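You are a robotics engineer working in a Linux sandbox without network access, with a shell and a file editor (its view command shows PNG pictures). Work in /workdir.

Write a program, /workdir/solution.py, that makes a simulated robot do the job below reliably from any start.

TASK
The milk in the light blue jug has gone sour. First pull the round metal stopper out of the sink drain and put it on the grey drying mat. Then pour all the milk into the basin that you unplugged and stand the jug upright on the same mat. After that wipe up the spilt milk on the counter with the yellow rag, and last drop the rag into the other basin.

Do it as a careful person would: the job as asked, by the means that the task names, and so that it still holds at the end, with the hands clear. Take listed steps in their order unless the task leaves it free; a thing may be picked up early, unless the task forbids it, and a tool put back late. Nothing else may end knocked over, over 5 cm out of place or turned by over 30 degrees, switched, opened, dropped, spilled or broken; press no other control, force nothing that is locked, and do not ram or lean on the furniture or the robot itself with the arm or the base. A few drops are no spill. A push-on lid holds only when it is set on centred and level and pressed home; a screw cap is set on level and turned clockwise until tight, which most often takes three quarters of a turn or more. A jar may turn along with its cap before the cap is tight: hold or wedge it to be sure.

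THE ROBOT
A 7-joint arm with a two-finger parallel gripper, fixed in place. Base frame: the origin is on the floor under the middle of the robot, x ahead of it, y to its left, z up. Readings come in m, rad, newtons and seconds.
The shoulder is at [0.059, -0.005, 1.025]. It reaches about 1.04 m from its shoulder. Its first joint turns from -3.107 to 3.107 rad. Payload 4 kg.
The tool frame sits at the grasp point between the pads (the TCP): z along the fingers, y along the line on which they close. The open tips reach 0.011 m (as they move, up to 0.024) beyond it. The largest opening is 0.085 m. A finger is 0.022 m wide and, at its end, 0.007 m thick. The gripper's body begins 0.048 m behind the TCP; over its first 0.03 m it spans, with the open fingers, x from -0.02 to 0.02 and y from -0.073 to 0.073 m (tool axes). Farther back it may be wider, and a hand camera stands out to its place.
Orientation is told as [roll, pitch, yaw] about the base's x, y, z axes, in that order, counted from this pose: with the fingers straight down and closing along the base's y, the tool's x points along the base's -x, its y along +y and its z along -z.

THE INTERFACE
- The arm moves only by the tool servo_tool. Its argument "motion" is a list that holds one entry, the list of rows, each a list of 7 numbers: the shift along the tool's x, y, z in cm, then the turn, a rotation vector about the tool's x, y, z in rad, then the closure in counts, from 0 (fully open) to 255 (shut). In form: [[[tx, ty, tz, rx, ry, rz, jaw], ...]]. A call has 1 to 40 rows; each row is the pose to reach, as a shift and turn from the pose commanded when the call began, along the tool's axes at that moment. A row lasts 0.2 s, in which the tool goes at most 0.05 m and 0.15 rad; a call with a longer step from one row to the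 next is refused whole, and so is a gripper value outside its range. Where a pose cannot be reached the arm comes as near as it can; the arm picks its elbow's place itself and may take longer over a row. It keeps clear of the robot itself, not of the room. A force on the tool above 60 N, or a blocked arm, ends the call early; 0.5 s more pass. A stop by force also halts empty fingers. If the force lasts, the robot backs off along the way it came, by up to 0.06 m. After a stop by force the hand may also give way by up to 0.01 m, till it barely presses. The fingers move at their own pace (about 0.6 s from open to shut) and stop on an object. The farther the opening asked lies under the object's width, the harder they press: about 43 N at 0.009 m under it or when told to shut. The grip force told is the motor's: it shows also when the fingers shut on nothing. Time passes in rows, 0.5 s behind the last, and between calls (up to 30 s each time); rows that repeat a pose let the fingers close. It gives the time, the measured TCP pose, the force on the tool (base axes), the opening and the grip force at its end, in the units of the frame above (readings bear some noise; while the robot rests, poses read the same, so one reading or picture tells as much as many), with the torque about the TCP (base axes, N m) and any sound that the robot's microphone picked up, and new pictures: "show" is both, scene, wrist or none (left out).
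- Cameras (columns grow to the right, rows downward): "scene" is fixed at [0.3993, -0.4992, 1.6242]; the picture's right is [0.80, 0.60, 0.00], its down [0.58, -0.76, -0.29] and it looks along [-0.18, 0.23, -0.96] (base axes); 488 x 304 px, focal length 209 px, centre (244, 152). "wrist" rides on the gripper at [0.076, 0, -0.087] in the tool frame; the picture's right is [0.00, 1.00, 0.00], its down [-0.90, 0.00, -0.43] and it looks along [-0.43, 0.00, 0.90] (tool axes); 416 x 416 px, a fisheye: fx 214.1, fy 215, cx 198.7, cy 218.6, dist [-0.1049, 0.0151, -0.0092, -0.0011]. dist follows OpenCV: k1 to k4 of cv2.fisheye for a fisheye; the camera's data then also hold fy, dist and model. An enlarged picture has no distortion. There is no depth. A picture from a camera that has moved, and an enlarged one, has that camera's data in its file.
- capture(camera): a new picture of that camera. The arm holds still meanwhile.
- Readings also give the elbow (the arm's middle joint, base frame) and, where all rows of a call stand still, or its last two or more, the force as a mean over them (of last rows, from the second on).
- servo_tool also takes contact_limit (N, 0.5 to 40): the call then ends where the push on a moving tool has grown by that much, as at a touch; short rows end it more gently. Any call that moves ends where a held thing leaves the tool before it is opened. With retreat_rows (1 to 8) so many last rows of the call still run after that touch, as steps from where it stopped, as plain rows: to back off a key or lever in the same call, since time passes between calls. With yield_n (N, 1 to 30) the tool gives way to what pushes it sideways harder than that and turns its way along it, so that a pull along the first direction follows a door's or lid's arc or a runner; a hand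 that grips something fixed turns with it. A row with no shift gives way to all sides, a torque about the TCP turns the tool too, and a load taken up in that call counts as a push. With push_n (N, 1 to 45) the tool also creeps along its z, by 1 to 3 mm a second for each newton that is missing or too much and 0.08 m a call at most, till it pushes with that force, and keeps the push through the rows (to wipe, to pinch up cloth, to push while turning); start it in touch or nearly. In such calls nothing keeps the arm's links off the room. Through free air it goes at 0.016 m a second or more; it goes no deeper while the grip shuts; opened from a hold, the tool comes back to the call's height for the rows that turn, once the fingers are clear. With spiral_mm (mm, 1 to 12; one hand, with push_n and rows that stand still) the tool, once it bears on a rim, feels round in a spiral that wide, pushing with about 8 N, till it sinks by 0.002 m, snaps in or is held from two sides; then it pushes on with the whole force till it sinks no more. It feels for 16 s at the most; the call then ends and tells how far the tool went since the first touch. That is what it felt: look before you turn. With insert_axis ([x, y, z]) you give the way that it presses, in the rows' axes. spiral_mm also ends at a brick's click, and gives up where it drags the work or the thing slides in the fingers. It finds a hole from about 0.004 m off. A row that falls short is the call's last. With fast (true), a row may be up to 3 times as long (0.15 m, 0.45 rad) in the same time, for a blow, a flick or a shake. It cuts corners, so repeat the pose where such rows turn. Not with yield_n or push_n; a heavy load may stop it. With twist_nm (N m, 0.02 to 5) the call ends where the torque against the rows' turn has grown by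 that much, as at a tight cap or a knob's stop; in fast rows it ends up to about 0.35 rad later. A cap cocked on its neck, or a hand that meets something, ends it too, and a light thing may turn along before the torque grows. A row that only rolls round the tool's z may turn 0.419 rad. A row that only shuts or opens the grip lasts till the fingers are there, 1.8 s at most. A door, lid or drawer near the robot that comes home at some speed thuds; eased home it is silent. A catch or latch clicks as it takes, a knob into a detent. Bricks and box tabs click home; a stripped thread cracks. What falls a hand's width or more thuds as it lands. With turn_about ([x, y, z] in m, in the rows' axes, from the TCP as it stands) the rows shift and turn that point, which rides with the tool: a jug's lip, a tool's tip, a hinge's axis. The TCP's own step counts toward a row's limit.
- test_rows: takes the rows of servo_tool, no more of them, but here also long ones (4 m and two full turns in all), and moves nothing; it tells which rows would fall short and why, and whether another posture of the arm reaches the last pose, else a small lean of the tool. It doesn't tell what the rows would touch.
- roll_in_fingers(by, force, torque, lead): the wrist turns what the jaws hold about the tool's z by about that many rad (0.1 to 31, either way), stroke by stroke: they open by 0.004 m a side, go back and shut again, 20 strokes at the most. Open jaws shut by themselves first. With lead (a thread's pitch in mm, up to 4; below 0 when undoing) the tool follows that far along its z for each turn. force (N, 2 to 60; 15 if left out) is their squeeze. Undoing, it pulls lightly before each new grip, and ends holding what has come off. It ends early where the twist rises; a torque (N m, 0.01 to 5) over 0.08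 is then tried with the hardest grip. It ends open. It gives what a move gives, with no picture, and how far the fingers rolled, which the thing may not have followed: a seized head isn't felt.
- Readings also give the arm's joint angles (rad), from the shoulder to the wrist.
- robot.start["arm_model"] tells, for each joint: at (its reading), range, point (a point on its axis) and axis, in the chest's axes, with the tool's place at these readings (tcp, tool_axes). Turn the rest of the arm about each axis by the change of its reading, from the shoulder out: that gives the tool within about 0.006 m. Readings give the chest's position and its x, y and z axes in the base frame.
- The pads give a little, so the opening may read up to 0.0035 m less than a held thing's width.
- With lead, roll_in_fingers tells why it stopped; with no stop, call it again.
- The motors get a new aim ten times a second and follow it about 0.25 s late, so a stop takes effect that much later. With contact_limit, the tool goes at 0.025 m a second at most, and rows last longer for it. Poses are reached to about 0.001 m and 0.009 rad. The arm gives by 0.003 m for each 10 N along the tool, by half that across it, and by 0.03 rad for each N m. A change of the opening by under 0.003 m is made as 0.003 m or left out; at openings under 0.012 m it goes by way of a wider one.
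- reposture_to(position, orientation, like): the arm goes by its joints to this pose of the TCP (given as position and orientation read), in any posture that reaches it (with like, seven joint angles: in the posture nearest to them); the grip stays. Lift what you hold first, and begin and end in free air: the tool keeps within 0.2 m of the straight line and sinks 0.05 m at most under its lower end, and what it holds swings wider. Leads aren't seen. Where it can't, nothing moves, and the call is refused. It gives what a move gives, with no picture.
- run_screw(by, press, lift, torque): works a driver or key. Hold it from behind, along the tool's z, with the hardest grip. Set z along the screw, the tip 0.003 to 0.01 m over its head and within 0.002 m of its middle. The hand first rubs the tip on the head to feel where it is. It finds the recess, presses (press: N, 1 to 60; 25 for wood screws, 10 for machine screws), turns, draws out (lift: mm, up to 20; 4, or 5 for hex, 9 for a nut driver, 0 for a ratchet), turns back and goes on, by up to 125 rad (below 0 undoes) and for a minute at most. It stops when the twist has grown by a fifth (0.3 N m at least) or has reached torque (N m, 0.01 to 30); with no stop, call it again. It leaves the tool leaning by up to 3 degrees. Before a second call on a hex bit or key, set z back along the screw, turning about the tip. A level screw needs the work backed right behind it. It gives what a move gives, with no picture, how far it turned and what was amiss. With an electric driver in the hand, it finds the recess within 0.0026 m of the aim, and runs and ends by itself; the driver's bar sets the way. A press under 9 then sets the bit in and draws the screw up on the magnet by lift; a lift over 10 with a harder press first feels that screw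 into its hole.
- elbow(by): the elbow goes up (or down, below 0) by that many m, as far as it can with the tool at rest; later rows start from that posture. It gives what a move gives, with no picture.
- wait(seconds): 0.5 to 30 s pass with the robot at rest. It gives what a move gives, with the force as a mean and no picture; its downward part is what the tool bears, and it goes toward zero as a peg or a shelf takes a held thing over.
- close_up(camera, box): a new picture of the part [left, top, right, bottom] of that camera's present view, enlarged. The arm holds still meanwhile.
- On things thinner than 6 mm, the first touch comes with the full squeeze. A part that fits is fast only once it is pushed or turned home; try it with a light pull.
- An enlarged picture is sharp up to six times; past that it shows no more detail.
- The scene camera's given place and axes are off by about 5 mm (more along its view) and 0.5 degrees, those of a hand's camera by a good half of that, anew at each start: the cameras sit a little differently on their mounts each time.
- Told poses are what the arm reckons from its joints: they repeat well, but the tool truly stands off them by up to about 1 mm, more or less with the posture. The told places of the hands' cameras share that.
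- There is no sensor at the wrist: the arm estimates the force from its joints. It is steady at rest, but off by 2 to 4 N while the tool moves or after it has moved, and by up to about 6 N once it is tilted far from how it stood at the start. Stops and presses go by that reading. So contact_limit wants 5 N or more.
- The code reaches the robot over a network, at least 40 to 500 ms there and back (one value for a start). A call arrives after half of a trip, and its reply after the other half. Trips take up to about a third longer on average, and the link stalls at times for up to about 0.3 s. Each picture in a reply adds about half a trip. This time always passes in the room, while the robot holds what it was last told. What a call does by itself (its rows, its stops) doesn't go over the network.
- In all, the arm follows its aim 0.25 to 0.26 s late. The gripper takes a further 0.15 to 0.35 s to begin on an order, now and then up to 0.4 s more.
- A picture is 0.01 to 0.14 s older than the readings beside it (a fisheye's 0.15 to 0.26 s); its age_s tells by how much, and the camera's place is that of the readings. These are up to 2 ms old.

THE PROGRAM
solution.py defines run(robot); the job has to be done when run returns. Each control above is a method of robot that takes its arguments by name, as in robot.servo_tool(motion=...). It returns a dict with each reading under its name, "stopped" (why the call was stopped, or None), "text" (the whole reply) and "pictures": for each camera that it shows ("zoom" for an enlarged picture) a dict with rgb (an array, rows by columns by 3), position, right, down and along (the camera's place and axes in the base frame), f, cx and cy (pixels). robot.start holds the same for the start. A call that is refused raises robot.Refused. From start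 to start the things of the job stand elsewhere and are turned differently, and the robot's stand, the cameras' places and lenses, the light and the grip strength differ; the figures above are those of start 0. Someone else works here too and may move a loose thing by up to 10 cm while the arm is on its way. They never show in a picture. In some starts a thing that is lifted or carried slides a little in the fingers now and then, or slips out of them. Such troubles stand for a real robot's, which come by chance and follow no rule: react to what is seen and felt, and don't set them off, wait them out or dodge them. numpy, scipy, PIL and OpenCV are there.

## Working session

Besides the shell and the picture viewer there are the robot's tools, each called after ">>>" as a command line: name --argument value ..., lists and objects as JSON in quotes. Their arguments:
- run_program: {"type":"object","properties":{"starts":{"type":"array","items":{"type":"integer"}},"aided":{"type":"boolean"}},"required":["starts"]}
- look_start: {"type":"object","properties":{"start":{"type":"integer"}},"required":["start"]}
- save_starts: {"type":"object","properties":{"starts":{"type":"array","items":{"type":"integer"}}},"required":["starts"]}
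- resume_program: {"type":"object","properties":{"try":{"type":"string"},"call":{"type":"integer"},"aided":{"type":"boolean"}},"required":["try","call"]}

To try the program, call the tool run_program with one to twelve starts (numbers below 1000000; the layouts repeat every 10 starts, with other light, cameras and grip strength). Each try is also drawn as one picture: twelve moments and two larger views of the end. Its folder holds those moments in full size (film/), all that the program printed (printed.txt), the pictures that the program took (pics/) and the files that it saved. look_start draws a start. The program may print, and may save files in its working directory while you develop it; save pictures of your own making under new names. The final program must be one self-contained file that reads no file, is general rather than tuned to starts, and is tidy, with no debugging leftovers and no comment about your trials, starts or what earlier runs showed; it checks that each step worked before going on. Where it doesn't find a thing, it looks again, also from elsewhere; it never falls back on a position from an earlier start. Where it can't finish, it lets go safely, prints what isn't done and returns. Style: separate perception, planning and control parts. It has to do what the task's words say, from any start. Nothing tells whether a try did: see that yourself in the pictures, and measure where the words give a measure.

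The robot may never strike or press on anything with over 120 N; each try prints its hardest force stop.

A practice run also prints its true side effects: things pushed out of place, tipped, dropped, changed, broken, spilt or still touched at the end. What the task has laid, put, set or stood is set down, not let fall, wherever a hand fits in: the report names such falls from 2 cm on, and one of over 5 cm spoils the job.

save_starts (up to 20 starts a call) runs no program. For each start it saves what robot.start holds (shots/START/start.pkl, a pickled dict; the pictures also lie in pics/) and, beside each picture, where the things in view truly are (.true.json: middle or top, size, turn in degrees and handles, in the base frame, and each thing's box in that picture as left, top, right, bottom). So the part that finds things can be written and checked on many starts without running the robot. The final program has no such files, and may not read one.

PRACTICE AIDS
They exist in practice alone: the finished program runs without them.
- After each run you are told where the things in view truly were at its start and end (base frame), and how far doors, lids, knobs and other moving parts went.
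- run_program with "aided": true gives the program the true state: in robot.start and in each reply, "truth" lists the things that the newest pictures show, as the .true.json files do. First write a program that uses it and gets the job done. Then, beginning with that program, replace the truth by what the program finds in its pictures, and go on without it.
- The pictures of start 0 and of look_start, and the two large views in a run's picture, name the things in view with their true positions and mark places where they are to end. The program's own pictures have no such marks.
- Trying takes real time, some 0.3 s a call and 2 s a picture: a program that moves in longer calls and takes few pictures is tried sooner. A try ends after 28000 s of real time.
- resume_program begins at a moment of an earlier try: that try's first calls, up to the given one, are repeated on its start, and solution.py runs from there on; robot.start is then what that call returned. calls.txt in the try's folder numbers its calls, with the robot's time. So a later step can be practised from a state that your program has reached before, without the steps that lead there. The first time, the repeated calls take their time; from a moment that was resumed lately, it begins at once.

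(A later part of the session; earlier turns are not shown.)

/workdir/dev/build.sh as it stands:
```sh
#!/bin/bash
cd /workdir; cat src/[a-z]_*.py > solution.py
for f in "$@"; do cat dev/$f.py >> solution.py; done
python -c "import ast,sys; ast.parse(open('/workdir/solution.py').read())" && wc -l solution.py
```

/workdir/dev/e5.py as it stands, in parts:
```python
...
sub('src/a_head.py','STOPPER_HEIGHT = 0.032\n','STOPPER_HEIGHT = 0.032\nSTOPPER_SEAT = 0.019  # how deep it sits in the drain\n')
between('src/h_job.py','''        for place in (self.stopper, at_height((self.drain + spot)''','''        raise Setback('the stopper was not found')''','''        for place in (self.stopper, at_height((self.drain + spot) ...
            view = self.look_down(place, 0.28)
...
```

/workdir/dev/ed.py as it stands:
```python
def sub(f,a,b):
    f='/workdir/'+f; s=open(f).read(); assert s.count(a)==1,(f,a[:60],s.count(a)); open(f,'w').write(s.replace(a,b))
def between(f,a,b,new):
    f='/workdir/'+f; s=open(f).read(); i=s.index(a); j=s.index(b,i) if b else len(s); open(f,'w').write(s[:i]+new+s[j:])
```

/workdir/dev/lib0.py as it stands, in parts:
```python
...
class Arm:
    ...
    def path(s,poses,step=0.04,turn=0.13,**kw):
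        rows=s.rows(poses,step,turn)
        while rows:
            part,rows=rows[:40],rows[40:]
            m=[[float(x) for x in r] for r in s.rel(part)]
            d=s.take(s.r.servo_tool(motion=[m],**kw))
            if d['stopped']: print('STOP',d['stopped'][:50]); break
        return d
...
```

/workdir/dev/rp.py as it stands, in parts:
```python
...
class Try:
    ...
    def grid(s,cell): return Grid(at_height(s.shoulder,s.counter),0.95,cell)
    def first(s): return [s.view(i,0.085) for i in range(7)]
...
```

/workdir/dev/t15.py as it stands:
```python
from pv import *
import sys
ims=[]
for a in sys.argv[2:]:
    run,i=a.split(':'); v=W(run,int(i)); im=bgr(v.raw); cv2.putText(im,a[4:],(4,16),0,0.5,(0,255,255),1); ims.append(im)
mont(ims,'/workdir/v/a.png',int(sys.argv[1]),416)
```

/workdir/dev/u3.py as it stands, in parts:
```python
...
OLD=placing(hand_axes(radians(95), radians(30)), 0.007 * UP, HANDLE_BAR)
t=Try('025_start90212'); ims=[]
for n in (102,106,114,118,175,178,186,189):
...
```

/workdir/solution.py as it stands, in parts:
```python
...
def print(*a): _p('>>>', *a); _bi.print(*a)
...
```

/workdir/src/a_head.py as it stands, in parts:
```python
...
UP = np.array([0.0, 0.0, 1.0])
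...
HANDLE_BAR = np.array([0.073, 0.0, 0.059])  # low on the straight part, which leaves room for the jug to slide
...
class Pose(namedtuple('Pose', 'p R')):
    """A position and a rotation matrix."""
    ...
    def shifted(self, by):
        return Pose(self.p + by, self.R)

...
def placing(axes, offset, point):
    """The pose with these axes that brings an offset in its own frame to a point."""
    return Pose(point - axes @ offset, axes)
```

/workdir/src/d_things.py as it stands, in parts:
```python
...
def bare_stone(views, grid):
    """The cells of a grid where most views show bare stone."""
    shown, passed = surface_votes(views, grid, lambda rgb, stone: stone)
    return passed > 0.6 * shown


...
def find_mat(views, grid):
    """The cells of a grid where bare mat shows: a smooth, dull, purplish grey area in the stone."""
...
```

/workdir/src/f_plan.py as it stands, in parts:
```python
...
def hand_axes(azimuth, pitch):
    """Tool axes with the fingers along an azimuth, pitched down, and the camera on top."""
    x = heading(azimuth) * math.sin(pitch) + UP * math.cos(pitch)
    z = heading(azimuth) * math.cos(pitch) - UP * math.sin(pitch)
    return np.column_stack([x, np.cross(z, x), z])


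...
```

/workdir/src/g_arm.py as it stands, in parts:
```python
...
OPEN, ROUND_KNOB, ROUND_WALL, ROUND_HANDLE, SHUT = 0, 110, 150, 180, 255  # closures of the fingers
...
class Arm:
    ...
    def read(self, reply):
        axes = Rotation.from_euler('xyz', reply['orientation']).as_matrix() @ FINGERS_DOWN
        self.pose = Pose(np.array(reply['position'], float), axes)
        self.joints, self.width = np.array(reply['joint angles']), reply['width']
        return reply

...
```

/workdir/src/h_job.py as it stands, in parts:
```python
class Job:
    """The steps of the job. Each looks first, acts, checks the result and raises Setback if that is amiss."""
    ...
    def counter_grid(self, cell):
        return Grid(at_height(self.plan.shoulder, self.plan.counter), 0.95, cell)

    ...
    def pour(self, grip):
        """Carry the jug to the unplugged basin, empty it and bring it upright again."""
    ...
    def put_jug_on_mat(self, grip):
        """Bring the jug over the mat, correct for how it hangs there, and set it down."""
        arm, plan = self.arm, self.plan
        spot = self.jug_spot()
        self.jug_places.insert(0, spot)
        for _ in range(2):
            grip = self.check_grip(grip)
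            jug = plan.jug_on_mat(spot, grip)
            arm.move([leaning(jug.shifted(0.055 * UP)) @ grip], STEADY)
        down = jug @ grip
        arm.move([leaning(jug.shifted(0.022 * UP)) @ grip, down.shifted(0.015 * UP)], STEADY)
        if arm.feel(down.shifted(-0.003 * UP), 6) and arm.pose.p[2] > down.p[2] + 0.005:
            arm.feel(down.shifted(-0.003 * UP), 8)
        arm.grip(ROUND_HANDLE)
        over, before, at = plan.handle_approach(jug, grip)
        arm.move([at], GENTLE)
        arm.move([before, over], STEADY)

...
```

>>> run_program --starts '[59]'

```text
start 59: the program ran to its end; ended at 491 s after 225 calls; force stops 0; side effects: none; picture: runs/042_start59/film.png
truly, at the start (base frame, m): sink stopper middle [0.567, -0.13, 0.742], turned 0.0 degrees; drying mat middle [0.555, 0.436, 0.917], turned -1.0 degrees; milk jug middle [0.215, 0.422, 0.975], turned 90.0 degrees; washing-up sink middle [0.567, -0.13, 0.811], turned 0.0 degrees; yellow rag middle [0.474, -0.326, 0.915], its own corners [[0.393, -0.354, 0.884], [0.548, -0.356, 0.881], [0.554, -0.297, 0.896], [0.398, -0.294, 0.894]], 47% lying open; disposer sink middle [0.567, -0.525, 0.824], turned 0.0 degrees
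truly, at the end (base frame, m): sink stopper middle [0.444, 0.276, 0.935], turned 33.0 degrees; drying mat middle [0.555, 0.436, 0.917], turned -1.0 degrees; milk jug middle [0.594, 0.263, 0.979], turned -116.0 degrees; washing-up sink middle [0.567, -0.13, 0.811], turned 0.0 degrees; yellow rag middle [0.478, -0.438, 0.759], its own corners [[0.517, -0.497, 0.748], [0.507, -0.386, 0.749], [0.447, -0.403, 0.748], [0.446, -0.477, 0.749]], 45% lying open; disposer sink middle [0.567, -0.525, 0.824], turned 0.0 degrees; loofah scrubber middle [0.59, -0.324, 0.938]; faucet lever middle [0.783, -0.325, 1.063], turned to -0.0 degrees (shut 0.0, open 28.0)
truly, parts that move: range front right burner dial turns from 0 (shut) to 240 (open) degrees: 0 at the start, 0 to 0 on the way, 0 at the end; faucet lever turns from 0 (shut) to 28 (open) degrees: -0 at the start, -0 to -0 on the way, -0 at the end; faucet spout turns from -45 (shut) to 45 (open) degrees: 33 at the start, 33 to 33 on the way, 33 at the end; faucet mixer turns from -40 (shut) to 40 (open) degrees: 30 at the start, 30 to 30 on the way, 30 at the end; first sink cabinet door turns from 0 (shut) to 90 (open) degrees: 0 at the start, 0 to 0 on the way, 0 at the end; disposer plate turns from 0 (shut) to 360 (open) degrees: 0 at the start, 0 to 0 on the way, 0 at the end; narrow drawer slides from 0 (shut) to 420 (open) mm: 0 at the start, 0 to 0 on the way, 0 at the end; hand soap pump slides from 0 (shut) to 13 (open) mm: -0 at the start, -0 to -0 on the way, -0 at the end
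Setback: the arm fell short of a pose
All steps are done.
```

```bash
cd /workdir; sed -n '/# take_jug/,/# locate_spills/p' runs/042_start59/log.txt | sed -E 's/F \[[^]]*\] //' | grep -v '   look' | cut -c1-150
```

```text
# take_jug t 175.8
    mv  [0.1731, 0.3443, 1.0939] w 0.0257 q [1.11, 0.44, -1.3, 2.12, 1.23, 1.86, -2.52] the arm fell short of a pose
>>> Setback: the arm fell short of a pose
# get_clear t 183.5
    mv  [0.2027, 0.4632, 1.1321] w 0.0257 q [0.65, 0.39, -1.27, 1.5, 0.86, 1.41, -1.1] 
    grip 180  [0.2026, 0.4632, 1.1321] w 0.0257 g 0.1 
# locate_jug t 189.0
    mv  [0.206, 0.3679, 1.133] w 0.0257 q [0.3, 0.53, -1.55, 1.38, 0.56, 1.68, -0.56] 
  jugfit [0.2258 0.4167 0.9151] yaw -77.1 tilt 0.0 q 1.00 
  full True
# turn_jug t 192.5
    mv  [0.1977, 0.3901, 1.0794] w 0.0355 q [0.43, 0.73, -1.62, 1.43, 0.73, 1.7, 0.38] 
  jugfit [0.2255 0.4169 0.9144] yaw -77.1 tilt 0.0 q 0.80 
    mv  [0.1983, 0.3916, 1.0653] w 0.0355 q [0.42, 0.74, -1.61, 1.47, 0.75, 1.67, 0.36] 
    mv {'contact_limit': 8} [0.1974, 0.3916, 1.0193] w 0.0355 q [0.41, 0.79, -1.59, 1.59, 0.79, 1.57, 0.31] 
    grip 255  [0.1972, 0.3921, 1.0202] w 0.0084 g 26.7 
    mv  [0.1934, 0.3963, 1.0208] w 0.0084 q [0.44, 0.76, -1.53, 1.58, 0.76, 1.54, 0.18] 
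    grip 150  [0.1934, 0.3962, 1.0208] w 0.0348 g 0.1 
    mv  [0.1948, 0.3964, 1.0899] w 0.0348 q [0.46, 0.7, -1.56, 1.38, 0.7, 1.72, 0.25] 
# locate_jug t 209.3
    mv  [0.2062, 0.3674, 1.1319] w 0.0348 q [0.3, 0.44, -1.41, 1.38, 0.46, 1.62, -0.45] 
  jugfit [0.2248 0.416  0.9154] yaw -87.9 tilt 0.0 q 1.00 
  full True
# take_jug t 213.8
    mv  [0.168, 0.3319, 1.0815] w 0.0247 q [1.35, 0.44, -0.98, 2.03, 1.1, 1.85, -2.6] 
  jugfit [0.224  0.4156 0.915 ] yaw -88.2 tilt 0.0 q 0.89 
    mv  [0.1672, 0.3328, 1.0017] w 0.0247 q [1.56, 0.56, -0.71, 2.13, 1.12, 1.69, -2.8] 
  jugfit [0.2255 0.4167 0.9143] yaw -89.3 tilt 0.0 q 0.83 
    mv  [0.166, 0.3343, 1.0022] w 0.0247 q [1.56, 0.57, -0.7, 2.1, 1.1, 1.7, -2.8] 
    mv {'contact_limit': 8} [0.2202, 0.3396, 0.9752] w 0.0247 q [1.45, 0.6, -0.65, 2.19, 1.24, 1.59, -2.82] 
    mv  [0.2195, 0.3429, 0.9755] w 0.0247 q [1.45, 0.6, -0.65, 2.18, 1.24, 1.59, -2.82] 
    grip 255  [0.2195, 0.3439, 0.9756] w 0.0108 g 27.1 
    mv  [0.2195, 0.3436, 0.9908] w 0.0108 q [1.44, 0.56, -0.66, 2.16, 1.23, 1.6, -2.76] 
  jugfit [0.2281 0.4156 0.9266] yaw -88.7 tilt 1.2 q 0.84 
  HELD az 95 pitch 27 [ 0.0729 -0.0088  0.0637] q 0.84
# pour t 234.1
    mv  [0.4409, -0.1233, 1.0296] w 0.0108 q [0.65, 0.61, 0.26, 2.04, 1.1, 1.42, -2.59] 
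    mv  [0.571, -0.1207, 1.0758] w 0.0108 q [0.52, 0.82, 0.2, 1.8, 1.45, 1.6, -0.6] 
    mv  [0.4411, -0.124, 1.0294] w 0.0108 q [0.65, 0.62, 0.26, 2.04, 1.1, 1.43, -2.6] 
# put_jug_on_mat t 267.4
  jugfit [ 0.5149 -0.1342  0.9666] yaw -173.5 tilt 12.0 q 0.83 
  HELD az 90 pitch 24 [ 0.074  -0.0056  0.0629] q 0.83
    mv  [0.5756, 0.2039, 1.033] w 0.0108 q [0.89, 0.56, 0.05, 2.25, 2.08, 1.21, -2.85] 
  jugfit [0.6064 0.2742 0.9722] yaw -91.0 tilt 15.2 q 0.65 
  HELD az 82 pitch 24 [ 0.0689 -0.0117  0.0693] q 0.65
    mv  [0.5739, 0.2091, 1.0391] w 0.0108 q [0.91, 0.54, 0.03, 2.19, 1.96, 1.18, -2.79] 
    mv  [0.5758, 0.2071, 1.0019] w 0.0108 q [0.82, 0.48, -0.01, 2.12, 1.8, 0.94, -2.56] 
    mv {'contact_limit': 6} [0.576, 0.2079, 0.9841] w 0.0108 q [0.82, 0.52, -0.01, 2.14, 1.85, 0.96, -2.63] 
    grip 180  [0.576, 0.2079, 0.9847] w 0.0247 g 0.0 
    mv  [0.5797, 0.2036, 0.9814] w 0.0252 q [0.79, 0.51, -0.01, 2.13, 1.85, 0.91, -2.61] 
    mv  [0.5294, 0.2115, 1.0846] w 0.0247 q [0.89, 0.24, -0.05, 2.07, 1.49, 0.96, -2.17] 
# locate_jug t 285.9
    mv  [0.511, 0.234, 1.1101] w 0.0247 q [-0.13, 0.26, -0.8, 1.52, 0.27, 1.04, -0.22] 
  jugfit [0.6009 0.2733 0.9192] yaw -115.7 tilt 0.0 q 0.90 
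  full False
# locate_spills t 290.6
```

```bash
cd /workdir; python - <<'EOF'
import sys; sys.path.insert(0,'dev')
from ed import *
s=open('src/h_job.py').read(); assert s.count('down.shifted(-0.003 * UP)')==2
open('src/h_job.py','w').write(s.replace('down.shifted(-0.003 * UP)','down.shifted(-0.006 * UP)'))
EOF
cd dev; cat > u5.py <<'EOF'
from rp import *
import base64,zlib
t=Try('025_start90212'); g=t.grid(0.004); a=t.first()
st=dict(counter=t.counter,mount=tuple(t.mount),white=t.white,drain=t.drain,other=t.other,mat=find_mat(a,g),stone=bare_stone(a,g))
open('x12.py','w').write('''

import base64, zlib, pickle
ST = pickle.loads(zlib.decompress(base64.b64decode(%r)))
_J = Job.__init__
def _ji(self, robot):
    _J(self, robot); p = self.plan
    p.counter, p.inward = ST['counter'], radians(-45)
    self.mount, self.white, self.drain, self.other_drain, self.mat, self.stone = Pose(*ST['mount']), ST['white'], ST['drain'], ST['other'], ST['mat'], ST['stone']
    self.grid = self.counter_grid(0.004); self.stopper = np.array([0.644, -0.06, 0.935]); self.surveys = 1
    self.jug_places = [np.array([0.549, 0.107, p.counter])]; self.release = ROUND_HANDLE; self.arm.jaw = SHUT
Job.__init__ = _ji
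Job.find_things = lambda self: None
def _rest(self):
    old = placing(hand_axes(radians(95), radians(30)), 0.007 * UP, HANDLE_BAR)
    Job.unplug = lambda self: None
    self.pour(old); self.put_jug_on_mat(old)
Job.unplug = _rest
'''%base64.b64encode(zlib.compress(pickle.dumps(st))).decode())
EOF
python u5.py; cd ..; dev/build.sh trace x12
```

```text
1666 solution.py
```

>>> resume_program --try "025_start90212" --call 83

```text
start 90212: the program ran to its end; ended at 475 s after 138 calls; force stops 0; side effects: none; picture: runs/043_start90212/film.png
truly, at the start (base frame, m): sink stopper middle [0.451, -0.493, 0.742], turned -45.0 degrees; drying mat middle [0.867, -0.059, 0.917], turned -46.0 degrees; milk jug middle [0.549, 0.107, 0.975], turned -52.0 degrees; washing-up sink middle [0.451, -0.493, 0.811], turned -45.0 degrees; yellow rag middle [0.246, -0.566, 0.915], its own corners [[0.169, -0.528, 0.884], [0.278, -0.639, 0.881], [0.324, -0.602, 0.896], [0.215, -0.49, 0.894]], 47% lying open; disposer sink middle [0.171, -0.772, 0.824], turned -45.0 degrees; loofah scrubber middle [0.33, -0.646, 0.938]
truly, at the end (base frame, m): sink stopper middle [0.644, -0.059, 0.935], turned -16.0 degrees; drying mat middle [0.867, -0.059, 0.917], turned -46.0 degrees; milk jug middle [0.731, -0.156, 0.979], turned -132.0 degrees; washing-up sink middle [0.451, -0.493, 0.811], turned -45.0 degrees; yellow rag middle [0.166, -0.653, 0.758], its own corners [[0.16, -0.689, 0.748], [0.237, -0.639, 0.749], [0.165, -0.608, 0.748], [0.142, -0.638, 0.747]], 40% lying open; disposer sink middle [0.171, -0.772, 0.824], turned -45.0 degrees; loofah scrubber middle [0.33, -0.646, 0.938]
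truly, parts that move: faucet lever turns from 0 (shut) to 28 (open) degrees: -0 at the start, -0 to -0 on the way, -0 at the end; faucet spout turns from -45 (shut) to 45 (open) degrees: 33 at the start, 33 to 33 on the way, 33 at the end; faucet mixer turns from -40 (shut) to 40 (open) degrees: 30 at the start, 30 to 30 on the way, 30 at the end; first sink cabinet door turns from 0 (shut) to 90 (open) degrees: 0 at the start, 0 to 0 on the way, 0 at the end; disposer plate turns from 0 (shut) to 360 (open) degrees: 0 at the start, 0 to 0 on the way, 0 at the end; narrow drawer slides from 0 (shut) to 420 (open) mm: 0 at the start, 0 to 0 on the way, 0 at the end; hand soap pump slides from 0 (shut) to 13 (open) mm: -0 at the start, -0 to -0 on the way, -0 at the end
All steps are done.
```

```bash
cd /workdir; R=runs/043_start90212; cat $R/log.txt | sed -E 's/ q \[[^]]*\]//' | grep -E 'HELD|#|puddles|darkening|milk_left|push_n|limit|jugfit|look' | grep -v '^   look \(.\|1[0-3]\)$' | cut -c1-140 | tr '\n' '|' | sed 's/|   look/ L/g' | tr '|' '\n'; ls $R/v*.pkl | wc -l
```

```text
# pour t 165.0
# put_jug_on_mat t 192.0
  jugfit [ 0.3967 -0.4474  0.9446] yaw 118.8 tilt 35.4 q 0.93 
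  HELD az 124 pitch -19 [ 0.0819 -0.0132  0.0658] q 0.93
  jugfit [ 0.7369 -0.1563  0.9514] yaw -141.1 tilt 13.5 q 0.77 
  HELD az 126 pitch -14 [ 0.0841 -0.0143  0.069 ] q 0.77
    mv {'contact_limit': 6} [0.6785, -0.1976, 0.9881] F [2.5, 3.0, 5.7] w 0.0109 stopped in row 6: the force on the tool changed by as much 
# locate_jug t 218.1
  jugfit [ 0.738  -0.1473  0.9192] yaw -132.3 tilt 0.0 q 0.95 
# locate_spills t 221.8
# note_loose_things t 276.6
  puddles [(222, array([ 0.5098, -0.157 ,  0.915 ]))] find_spill (array([0.428, 0.239, 0.915]), 68.0) L 14 L 15
  puddles [(222, array([ 0.5098, -0.157 ,  0.915 ]))] find_spill (array([0.428, 0.239, 0.915]), 65.6)
# take_rag t 295.6 L 16 L 17 L 18
    mv {'contact_limit': 8} [0.2495, -0.5664, 0.9427] F [1.0, 2.7, 3.8] w 0.0853 stopped in row 10: the force on the tool changed by as much
    grip 255 {'rows': 8, 'push_n': 8} [0.2489, -0.5675, 0.9551] F [0.5, 1.0, 8.6] w 0.0125 g 17.6 
# wipe_up t 327.2 L 19
    mv {'contact_limit': 6} [0.4267, 0.2396, 0.9487] F [-1.0, 3.1, 4.7] w 0.0091 stopped in row 7: the force on the tool changed by as much 
    mv {'push_n': 5} [0.4217, 0.291, 0.9485] F [1.5, 1.7, 3.8] w 0.0088  L 20
    mv {'contact_limit': 6} [0.4902, 0.231, 0.9498] F [-0.4, 2.4, 3.8] w 0.0088 stopped in row 7: the force on the tool changed by as much a
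    mv {'push_n': 5} [0.4131, 0.1879, 0.9467] F [-0.9, 5.2, 7.5] w 0.0091  L 21
  darkening 0.228
    mv {'contact_limit': 6} [0.4221, 0.2924, 0.9491] F [1.3, 2.3, 3.0] w 0.0088 stopped in row 7: the force on the tool changed by as much a
    mv {'push_n': 5} [0.4266, 0.1838, 0.9467] F [3.6, 3.1, 8.3] w 0.0088  L 22
  darkening 0.014 L 23
  milk_left []
# wipe_up t 393.6 L 24
    mv {'contact_limit': 6} [0.5101, -0.1569, 0.9507] F [1.3, 0.7, 2.7] w 0.0088 stopped in row 7: the force on the tool changed by as much 
    mv {'push_n': 5} [0.5055, -0.1108, 0.944] F [4.4, 2.8, 7.0] w 0.0088  L 25
    mv {'contact_limit': 6} [0.5319, -0.2027, 0.9526] F [1.5, 2.8, 4.5] w 0.0088 stopped in row 7: the force on the tool changed by as much 
    mv {'push_n': 5} [0.4917, -0.1171, 0.9489] F [-0.4, 0.1, 6.1] w 0.0088  L 26
  darkening 0.279
    mv {'contact_limit': 6} [0.5435, -0.1196, 0.9518] F [-0.1, 0.9, 4.3] w 0.0088 stopped in row 7: the force on the tool changed by as much
    mv {'push_n': 5} [0.516, -0.2085, 0.9526] F [0.3, 1.7, 3.7] w 0.0088  L 27
  darkening 0.000 L 28
  milk_left []
# drop_rag t 451.0
# rag_is_in_basin t 464.0 L 29 L 30
30
```

```bash
cd /workdir/dev; R=043_start90212; python t15.py 4 $R:1 $R:2 $R:3 $R:24 $R:25 $R:26 $R:27 $R:28; cd ..; python - <<'EOF'
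import cv2,glob,numpy as np
a=cv2.imread('v/a.png'); f=sorted(glob.glob('runs/043_start90212/film/*.png'))
ims=[cv2.resize(cv2.imread(x),(832,518)) for x in (f[-3],f[-1])]
cv2.imwrite('v/a.png',np.vstack([a,np.hstack(ims)]))
EOF
```

```text
(no output)
```

View /workdir/v/a.png

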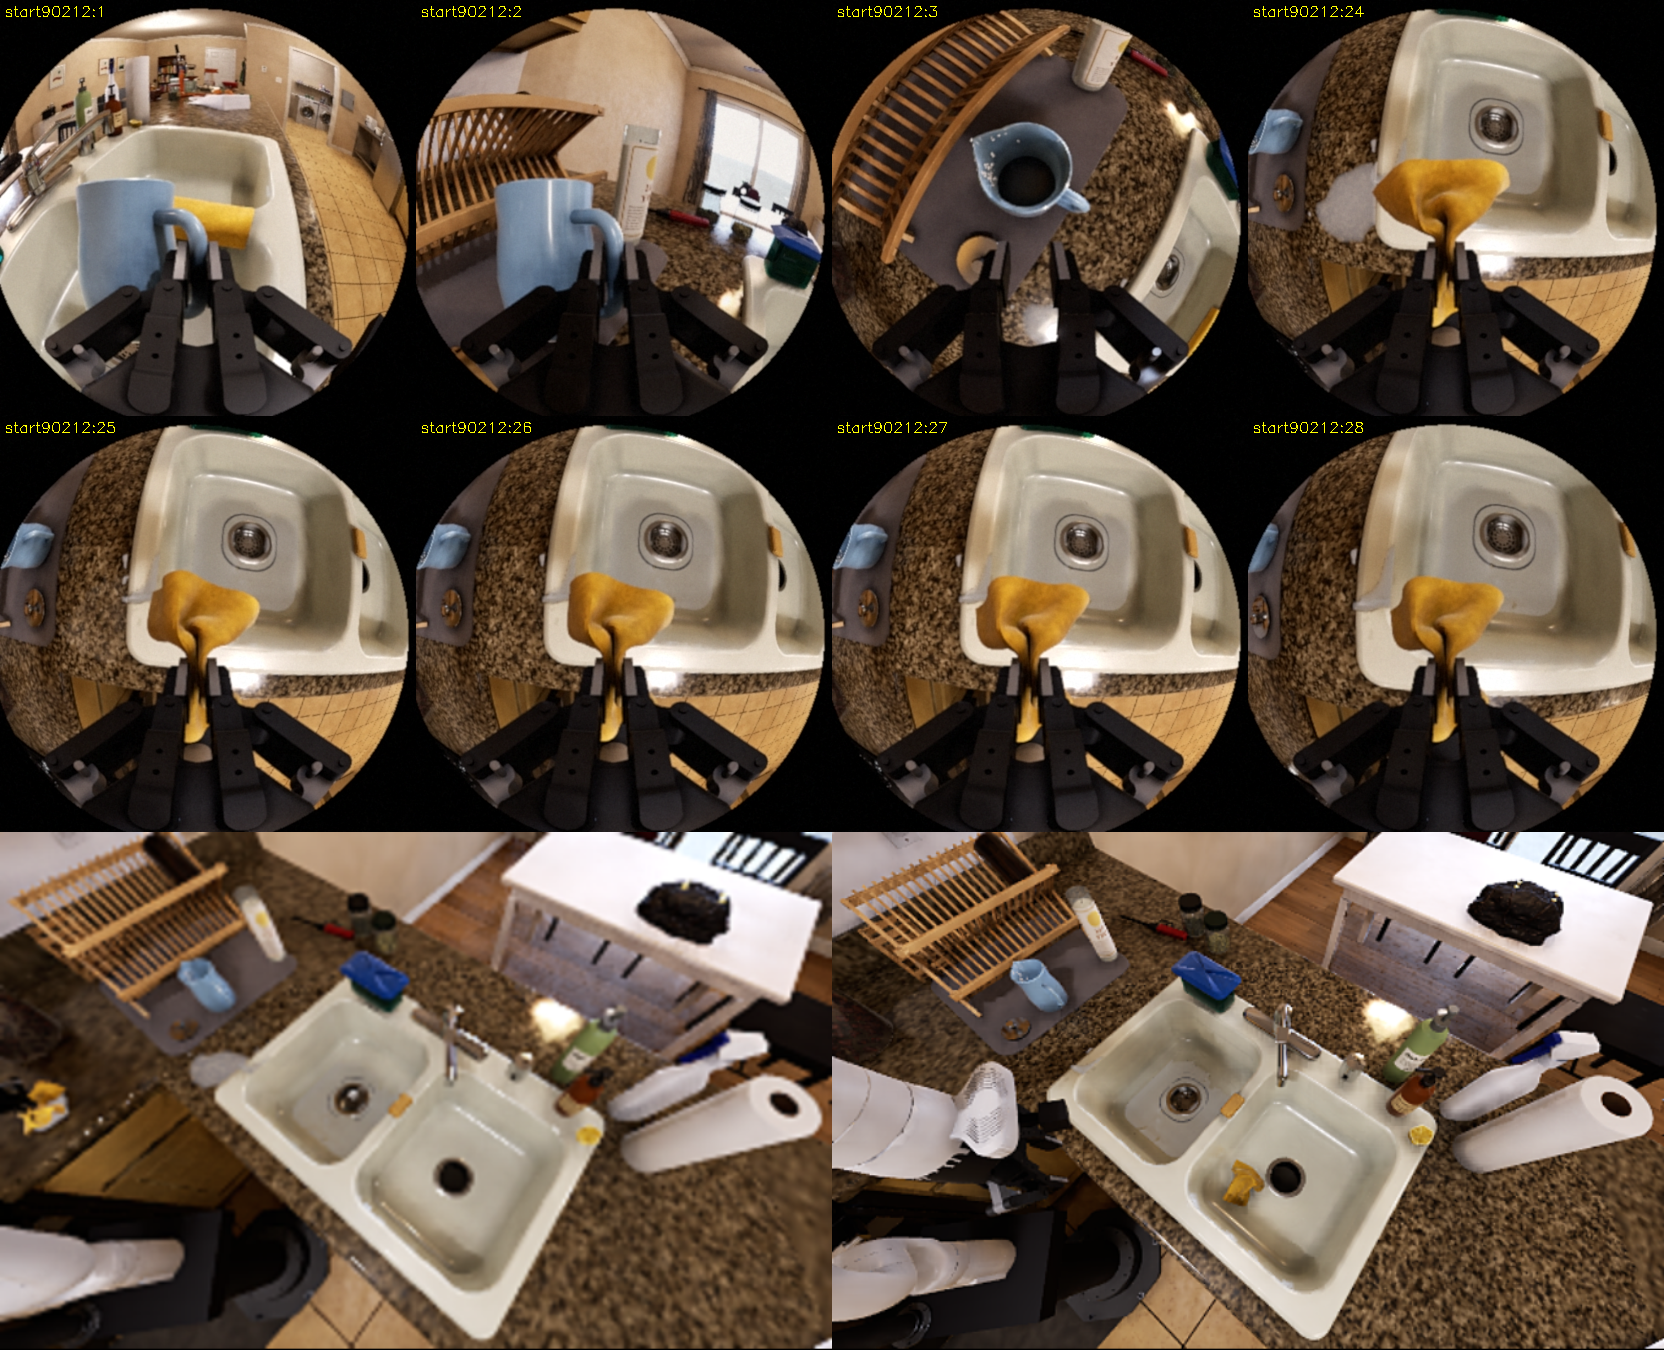

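```bash
cd /workdir; dev/build.sh; cat > dev/lint.py <<'EOF'
import ast,re,collections
src=open('/workdir/solution.py').read(); tree=ast.parse(src)
print('long',[i+1 for i,l in enumerate(src.splitlines()) if len(l)>120],'trailing',[i+1 for i,l in enumerate(src.splitlines()) if l!=l.rstrip()])
words=collections.Counter(re.findall(r'[A-Za-z_]\w*',src))
names=set()
for n in ast.walk(tree):
    if isinstance(n,(ast.FunctionDef,ast.ClassDef)): names.add(n.name)
    if isinstance(n,ast.Name) and isinstance(n.ctx,ast.Store): names.add(n.id)
    if isinstance(n,ast.Attribute) and isinstance(n.ctx,ast.Store): names.add(n.attr)
    if isinstance(n,ast.alias): names.add(n.asname or n.name)
print('once',[n for n in names if words[n]<2 and not n.startswith('__')])
import builtins
top={n for n in names}|set(dir(builtins))|{a.arg for n in ast.walk(tree) if isinstance(n,ast.arguments) for a in n.args+n.kwonlyargs+[x for x in (n.vararg,n.kwarg) if x]}|{n.name for n in ast.walk(tree) if isinstance(n,ast.ExceptHandler)}
print('undefined',{n.id for n in ast.walk(tree) if isinstance(n,ast.Name) and n.id not in top})
for f in ast.walk(tree):
    if isinstance(f,ast.FunctionDef):
        st={n.id for n in ast.walk(f) if isinstance(n,ast.Name) and isinstance(n.ctx,ast.Store)}|{a.arg for a in f.args.args}
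        ld={n.id for n in ast.walk(f) if isinstance(n,ast.Name) and isinstance(n.ctx,ast.Load)}
        u=st-ld-{'_','self'}
        if u: print('unused in',f.name,u)
print('files',re.findall(r'open\(|pickle|truth|np\.load|imread',src))
EOF
python dev/lint.py; sed -n '/# The jug/,/    def take_rag/p' src/h_job.py
```

```text
1564 solution.py
long [] trailing []
once ['run']
undefined set()
files []
    # The jug

    def empty_jug(self):
        jug, full = self.locate_jug()
        if full or not self.stands_on_mat(jug):
            for _ in range(5):
                if self.plan.handle_is_handy(jug) or self.stands_on_mat(jug):
                    break
                self.turn_jug(jug)
                jug, _ = self.locate_jug()
            grip = self.take_jug(jug)
            self.pour(grip)
            self.put_jug_on_mat(grip)
            jug, full = self.locate_jug()
            if full or not self.stands_on_mat(jug):
                raise Setback('there is still milk in the jug' if full else 'the jug does not stand on the mat')

    def jug_spot(self):
        return self.plan.mat_spot(self.grid, self.mat, self.drain, taken=self.stopper) + MAT_THICKNESS * UP

    def stands_on_mat(self, jug):
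        return self.share_on_mat(jug.p, JUG_WALL[0][1]) > 0.85

    def locate_jug(self):
        """The pose of the standing jug, and whether there is milk in it, which shows only from straight above."""
        for place in self.jug_places:
            for _ in range(3):
                view = self.look_down(place + 0.1 * UP, 0.21)
                jug = find_jug(view, place)
                if jug is None:
                    break
                place, off = at_height(jug.p, place[2]), apart(jug.p, place)
                if off < 0.03:
                    self.jug_places = [place]
                    return upright(place, jug.yaw), holds_milk(view, jug)
        raise self.not_found('the jug')

    def recheck_jug(self, jug):
        """The jug's pose as seen from where the hand is now, provided that it has hardly changed."""
        fit = refine_jug(self.look(), jug, (0.008, 0.004, 0.003))
        if fit.quality < 0.4 or apart(fit.pose.p, jug.p) > 0.012 or abs(wrap(fit.pose.yaw - jug.yaw)) > 0.2:
            raise Setback('the jug is not where it was')
        return upright(at_height(fit.pose.p, jug.p[2]), fit.pose.yaw)

    def turn_jug(self, jug):
        arm = self.arm
        over, *stroke = self.plan.jug_turn(jug)
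        arm.jaw = self.release = ROUND_WALL
        self.travel(over)
        shift = self.recheck_jug(jug).p - jug.p
        stroke = [pose.shifted(shift) for pose in stroke]
        arm.move([stroke[0].shifted(0.045 * UP)])
        if arm.feel(stroke[0]) and arm.feel(stroke[0]):
            raise Setback('the fingers met the jug\'s rim')
        arm.grip(SHUT)
        arm.move(stroke[1:], STEADY)
        arm.grip(ROUND_WALL)
        arm.rise(0.07, STEADY)

    def take_jug(self, jug):
        """Lift the jug by its handle; returns the tool's pose in the jug's frame."""
        arm = self.arm
        arm.jaw = self.release = ROUND_HANDLE
        self.travel(self.plan.handle_approach(jug)[0])
        jug = self.recheck_jug(jug)
        arm.move(self.plan.handle_approach(jug)[1:2], STEADY)
        jug = self.recheck_jug(jug)
        _, before, at = self.plan.handle_approach(jug)
        arm.move([before], STEADY)
        if arm.feel(at) and arm.feel(at):
            raise Setback('the fingers did not get round the handle')
        arm.move([jug @ HANDLE_GRIP], GENTLE)
        arm.grip(SHUT)
        grip = jug.inverse() @ arm.pose
        arm.rise(0.015, GENTLE)
        if abs(arm.width - HANDLE_WIDTH) > 0.002:
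            raise Setback('the fingers do not hold the straight part of the handle')
        if gap(grip, self.check_grip(grip))[1] > radians(15):
            raise Setback('the jug has swung in the fingers')
        return grip

    def check_grip(self, grip):
        """The tool's pose in the frame of the held jug, corrected if that has slid or swung in the fingers."""
        view = self.look()
        if not self.arm.holding:
            raise Setback('the jug has left the fingers')
        fit = fit_held_jug(view, self.arm.pose @ grip.inverse(), self.arm.pose)
        seen = fit.pose.inverse() @ self.arm.pose
        distance, angle = gap(grip, seen)
        return grip if fit.quality < 0.45 or (distance < 0.008 and angle < radians(6)) else workable(seen)

    def pour(self, grip):
        """Carry the jug to the unplugged basin, empty it and bring it upright again."""
        def tilting(first, last, step):
            return [plan.pouring(self.drain, tilt) @ grip for tilt in np.arange(first, last + step / 2, step)]

        arm, plan = self.arm, self.plan
        way = plan.jug_to_basin(arm.pose @ grip.inverse(), self.drain, self.stopper_spot())
        arm.move([jug @ grip for jug in way], STEADY)
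        if not arm.holding:
            raise Setback('the jug has left the fingers')
        arm.move(tilting(0, 39, 3) + tilting(40, 115, 1.5))
        arm.wait(4)
        arm.move(tilting(115, 0, -5))

    def put_jug_on_mat(self, grip):
        """Bring the jug over the mat, correct for how it hangs there, and set it down."""
        arm, plan = self.arm, self.plan
        spot = self.jug_spot()
        self.jug_places.insert(0, spot)
        for _ in range(2):
            grip = self.check_grip(grip)
            jug = plan.jug_on_mat(spot, grip)
            arm.move([leaning(jug.shifted(0.055 * UP)) @ grip], STEADY)
        down = jug @ grip
        arm.move([leaning(jug.shifted(0.022 * UP)) @ grip, down.shifted(0.015 * UP)], STEADY)
        if arm.feel(down.shifted(-0.006 * UP), 6) and arm.pose.p[2] > down.p[2] + 0.005:
            arm.feel(down.shifted(-0.006 * UP), 8)
        arm.grip(ROUND_HANDLE)
        over, before, at = plan.handle_approach(jug, grip)
        arm.move([at], GENTLE)
        arm.move([before, over], STEADY)

    # The rag

    def wipe(self):
        self.spills = self.spills or self.locate_spills()
        if not self.arm.holding:
            self.take_rag()
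        while self.spills:
            self.wipe_up(self.spills[0])
            del self.spills[0]

    def locate_spills(self):
        """The milk that was spilt at the start, and any puddles that have come about since."""
        views = self.search()
        puddles = fresh_puddles(views, self.grid, self.stone & (self.grid.distances(self.jug_spot()) > 0.13))
        spill = find_spill(views, self.counter_grid(0.003), puddles)
        if spill is not None:
            spill = find_spill(self.look_twice(spill.mean(0)), Grid(spill.mean(0), 0.2, 0.002), puddles)
        if spill is None:
            raise Setback('the spilt milk was not found')
        return [spill] + puddles

    def take_rag(self):
```

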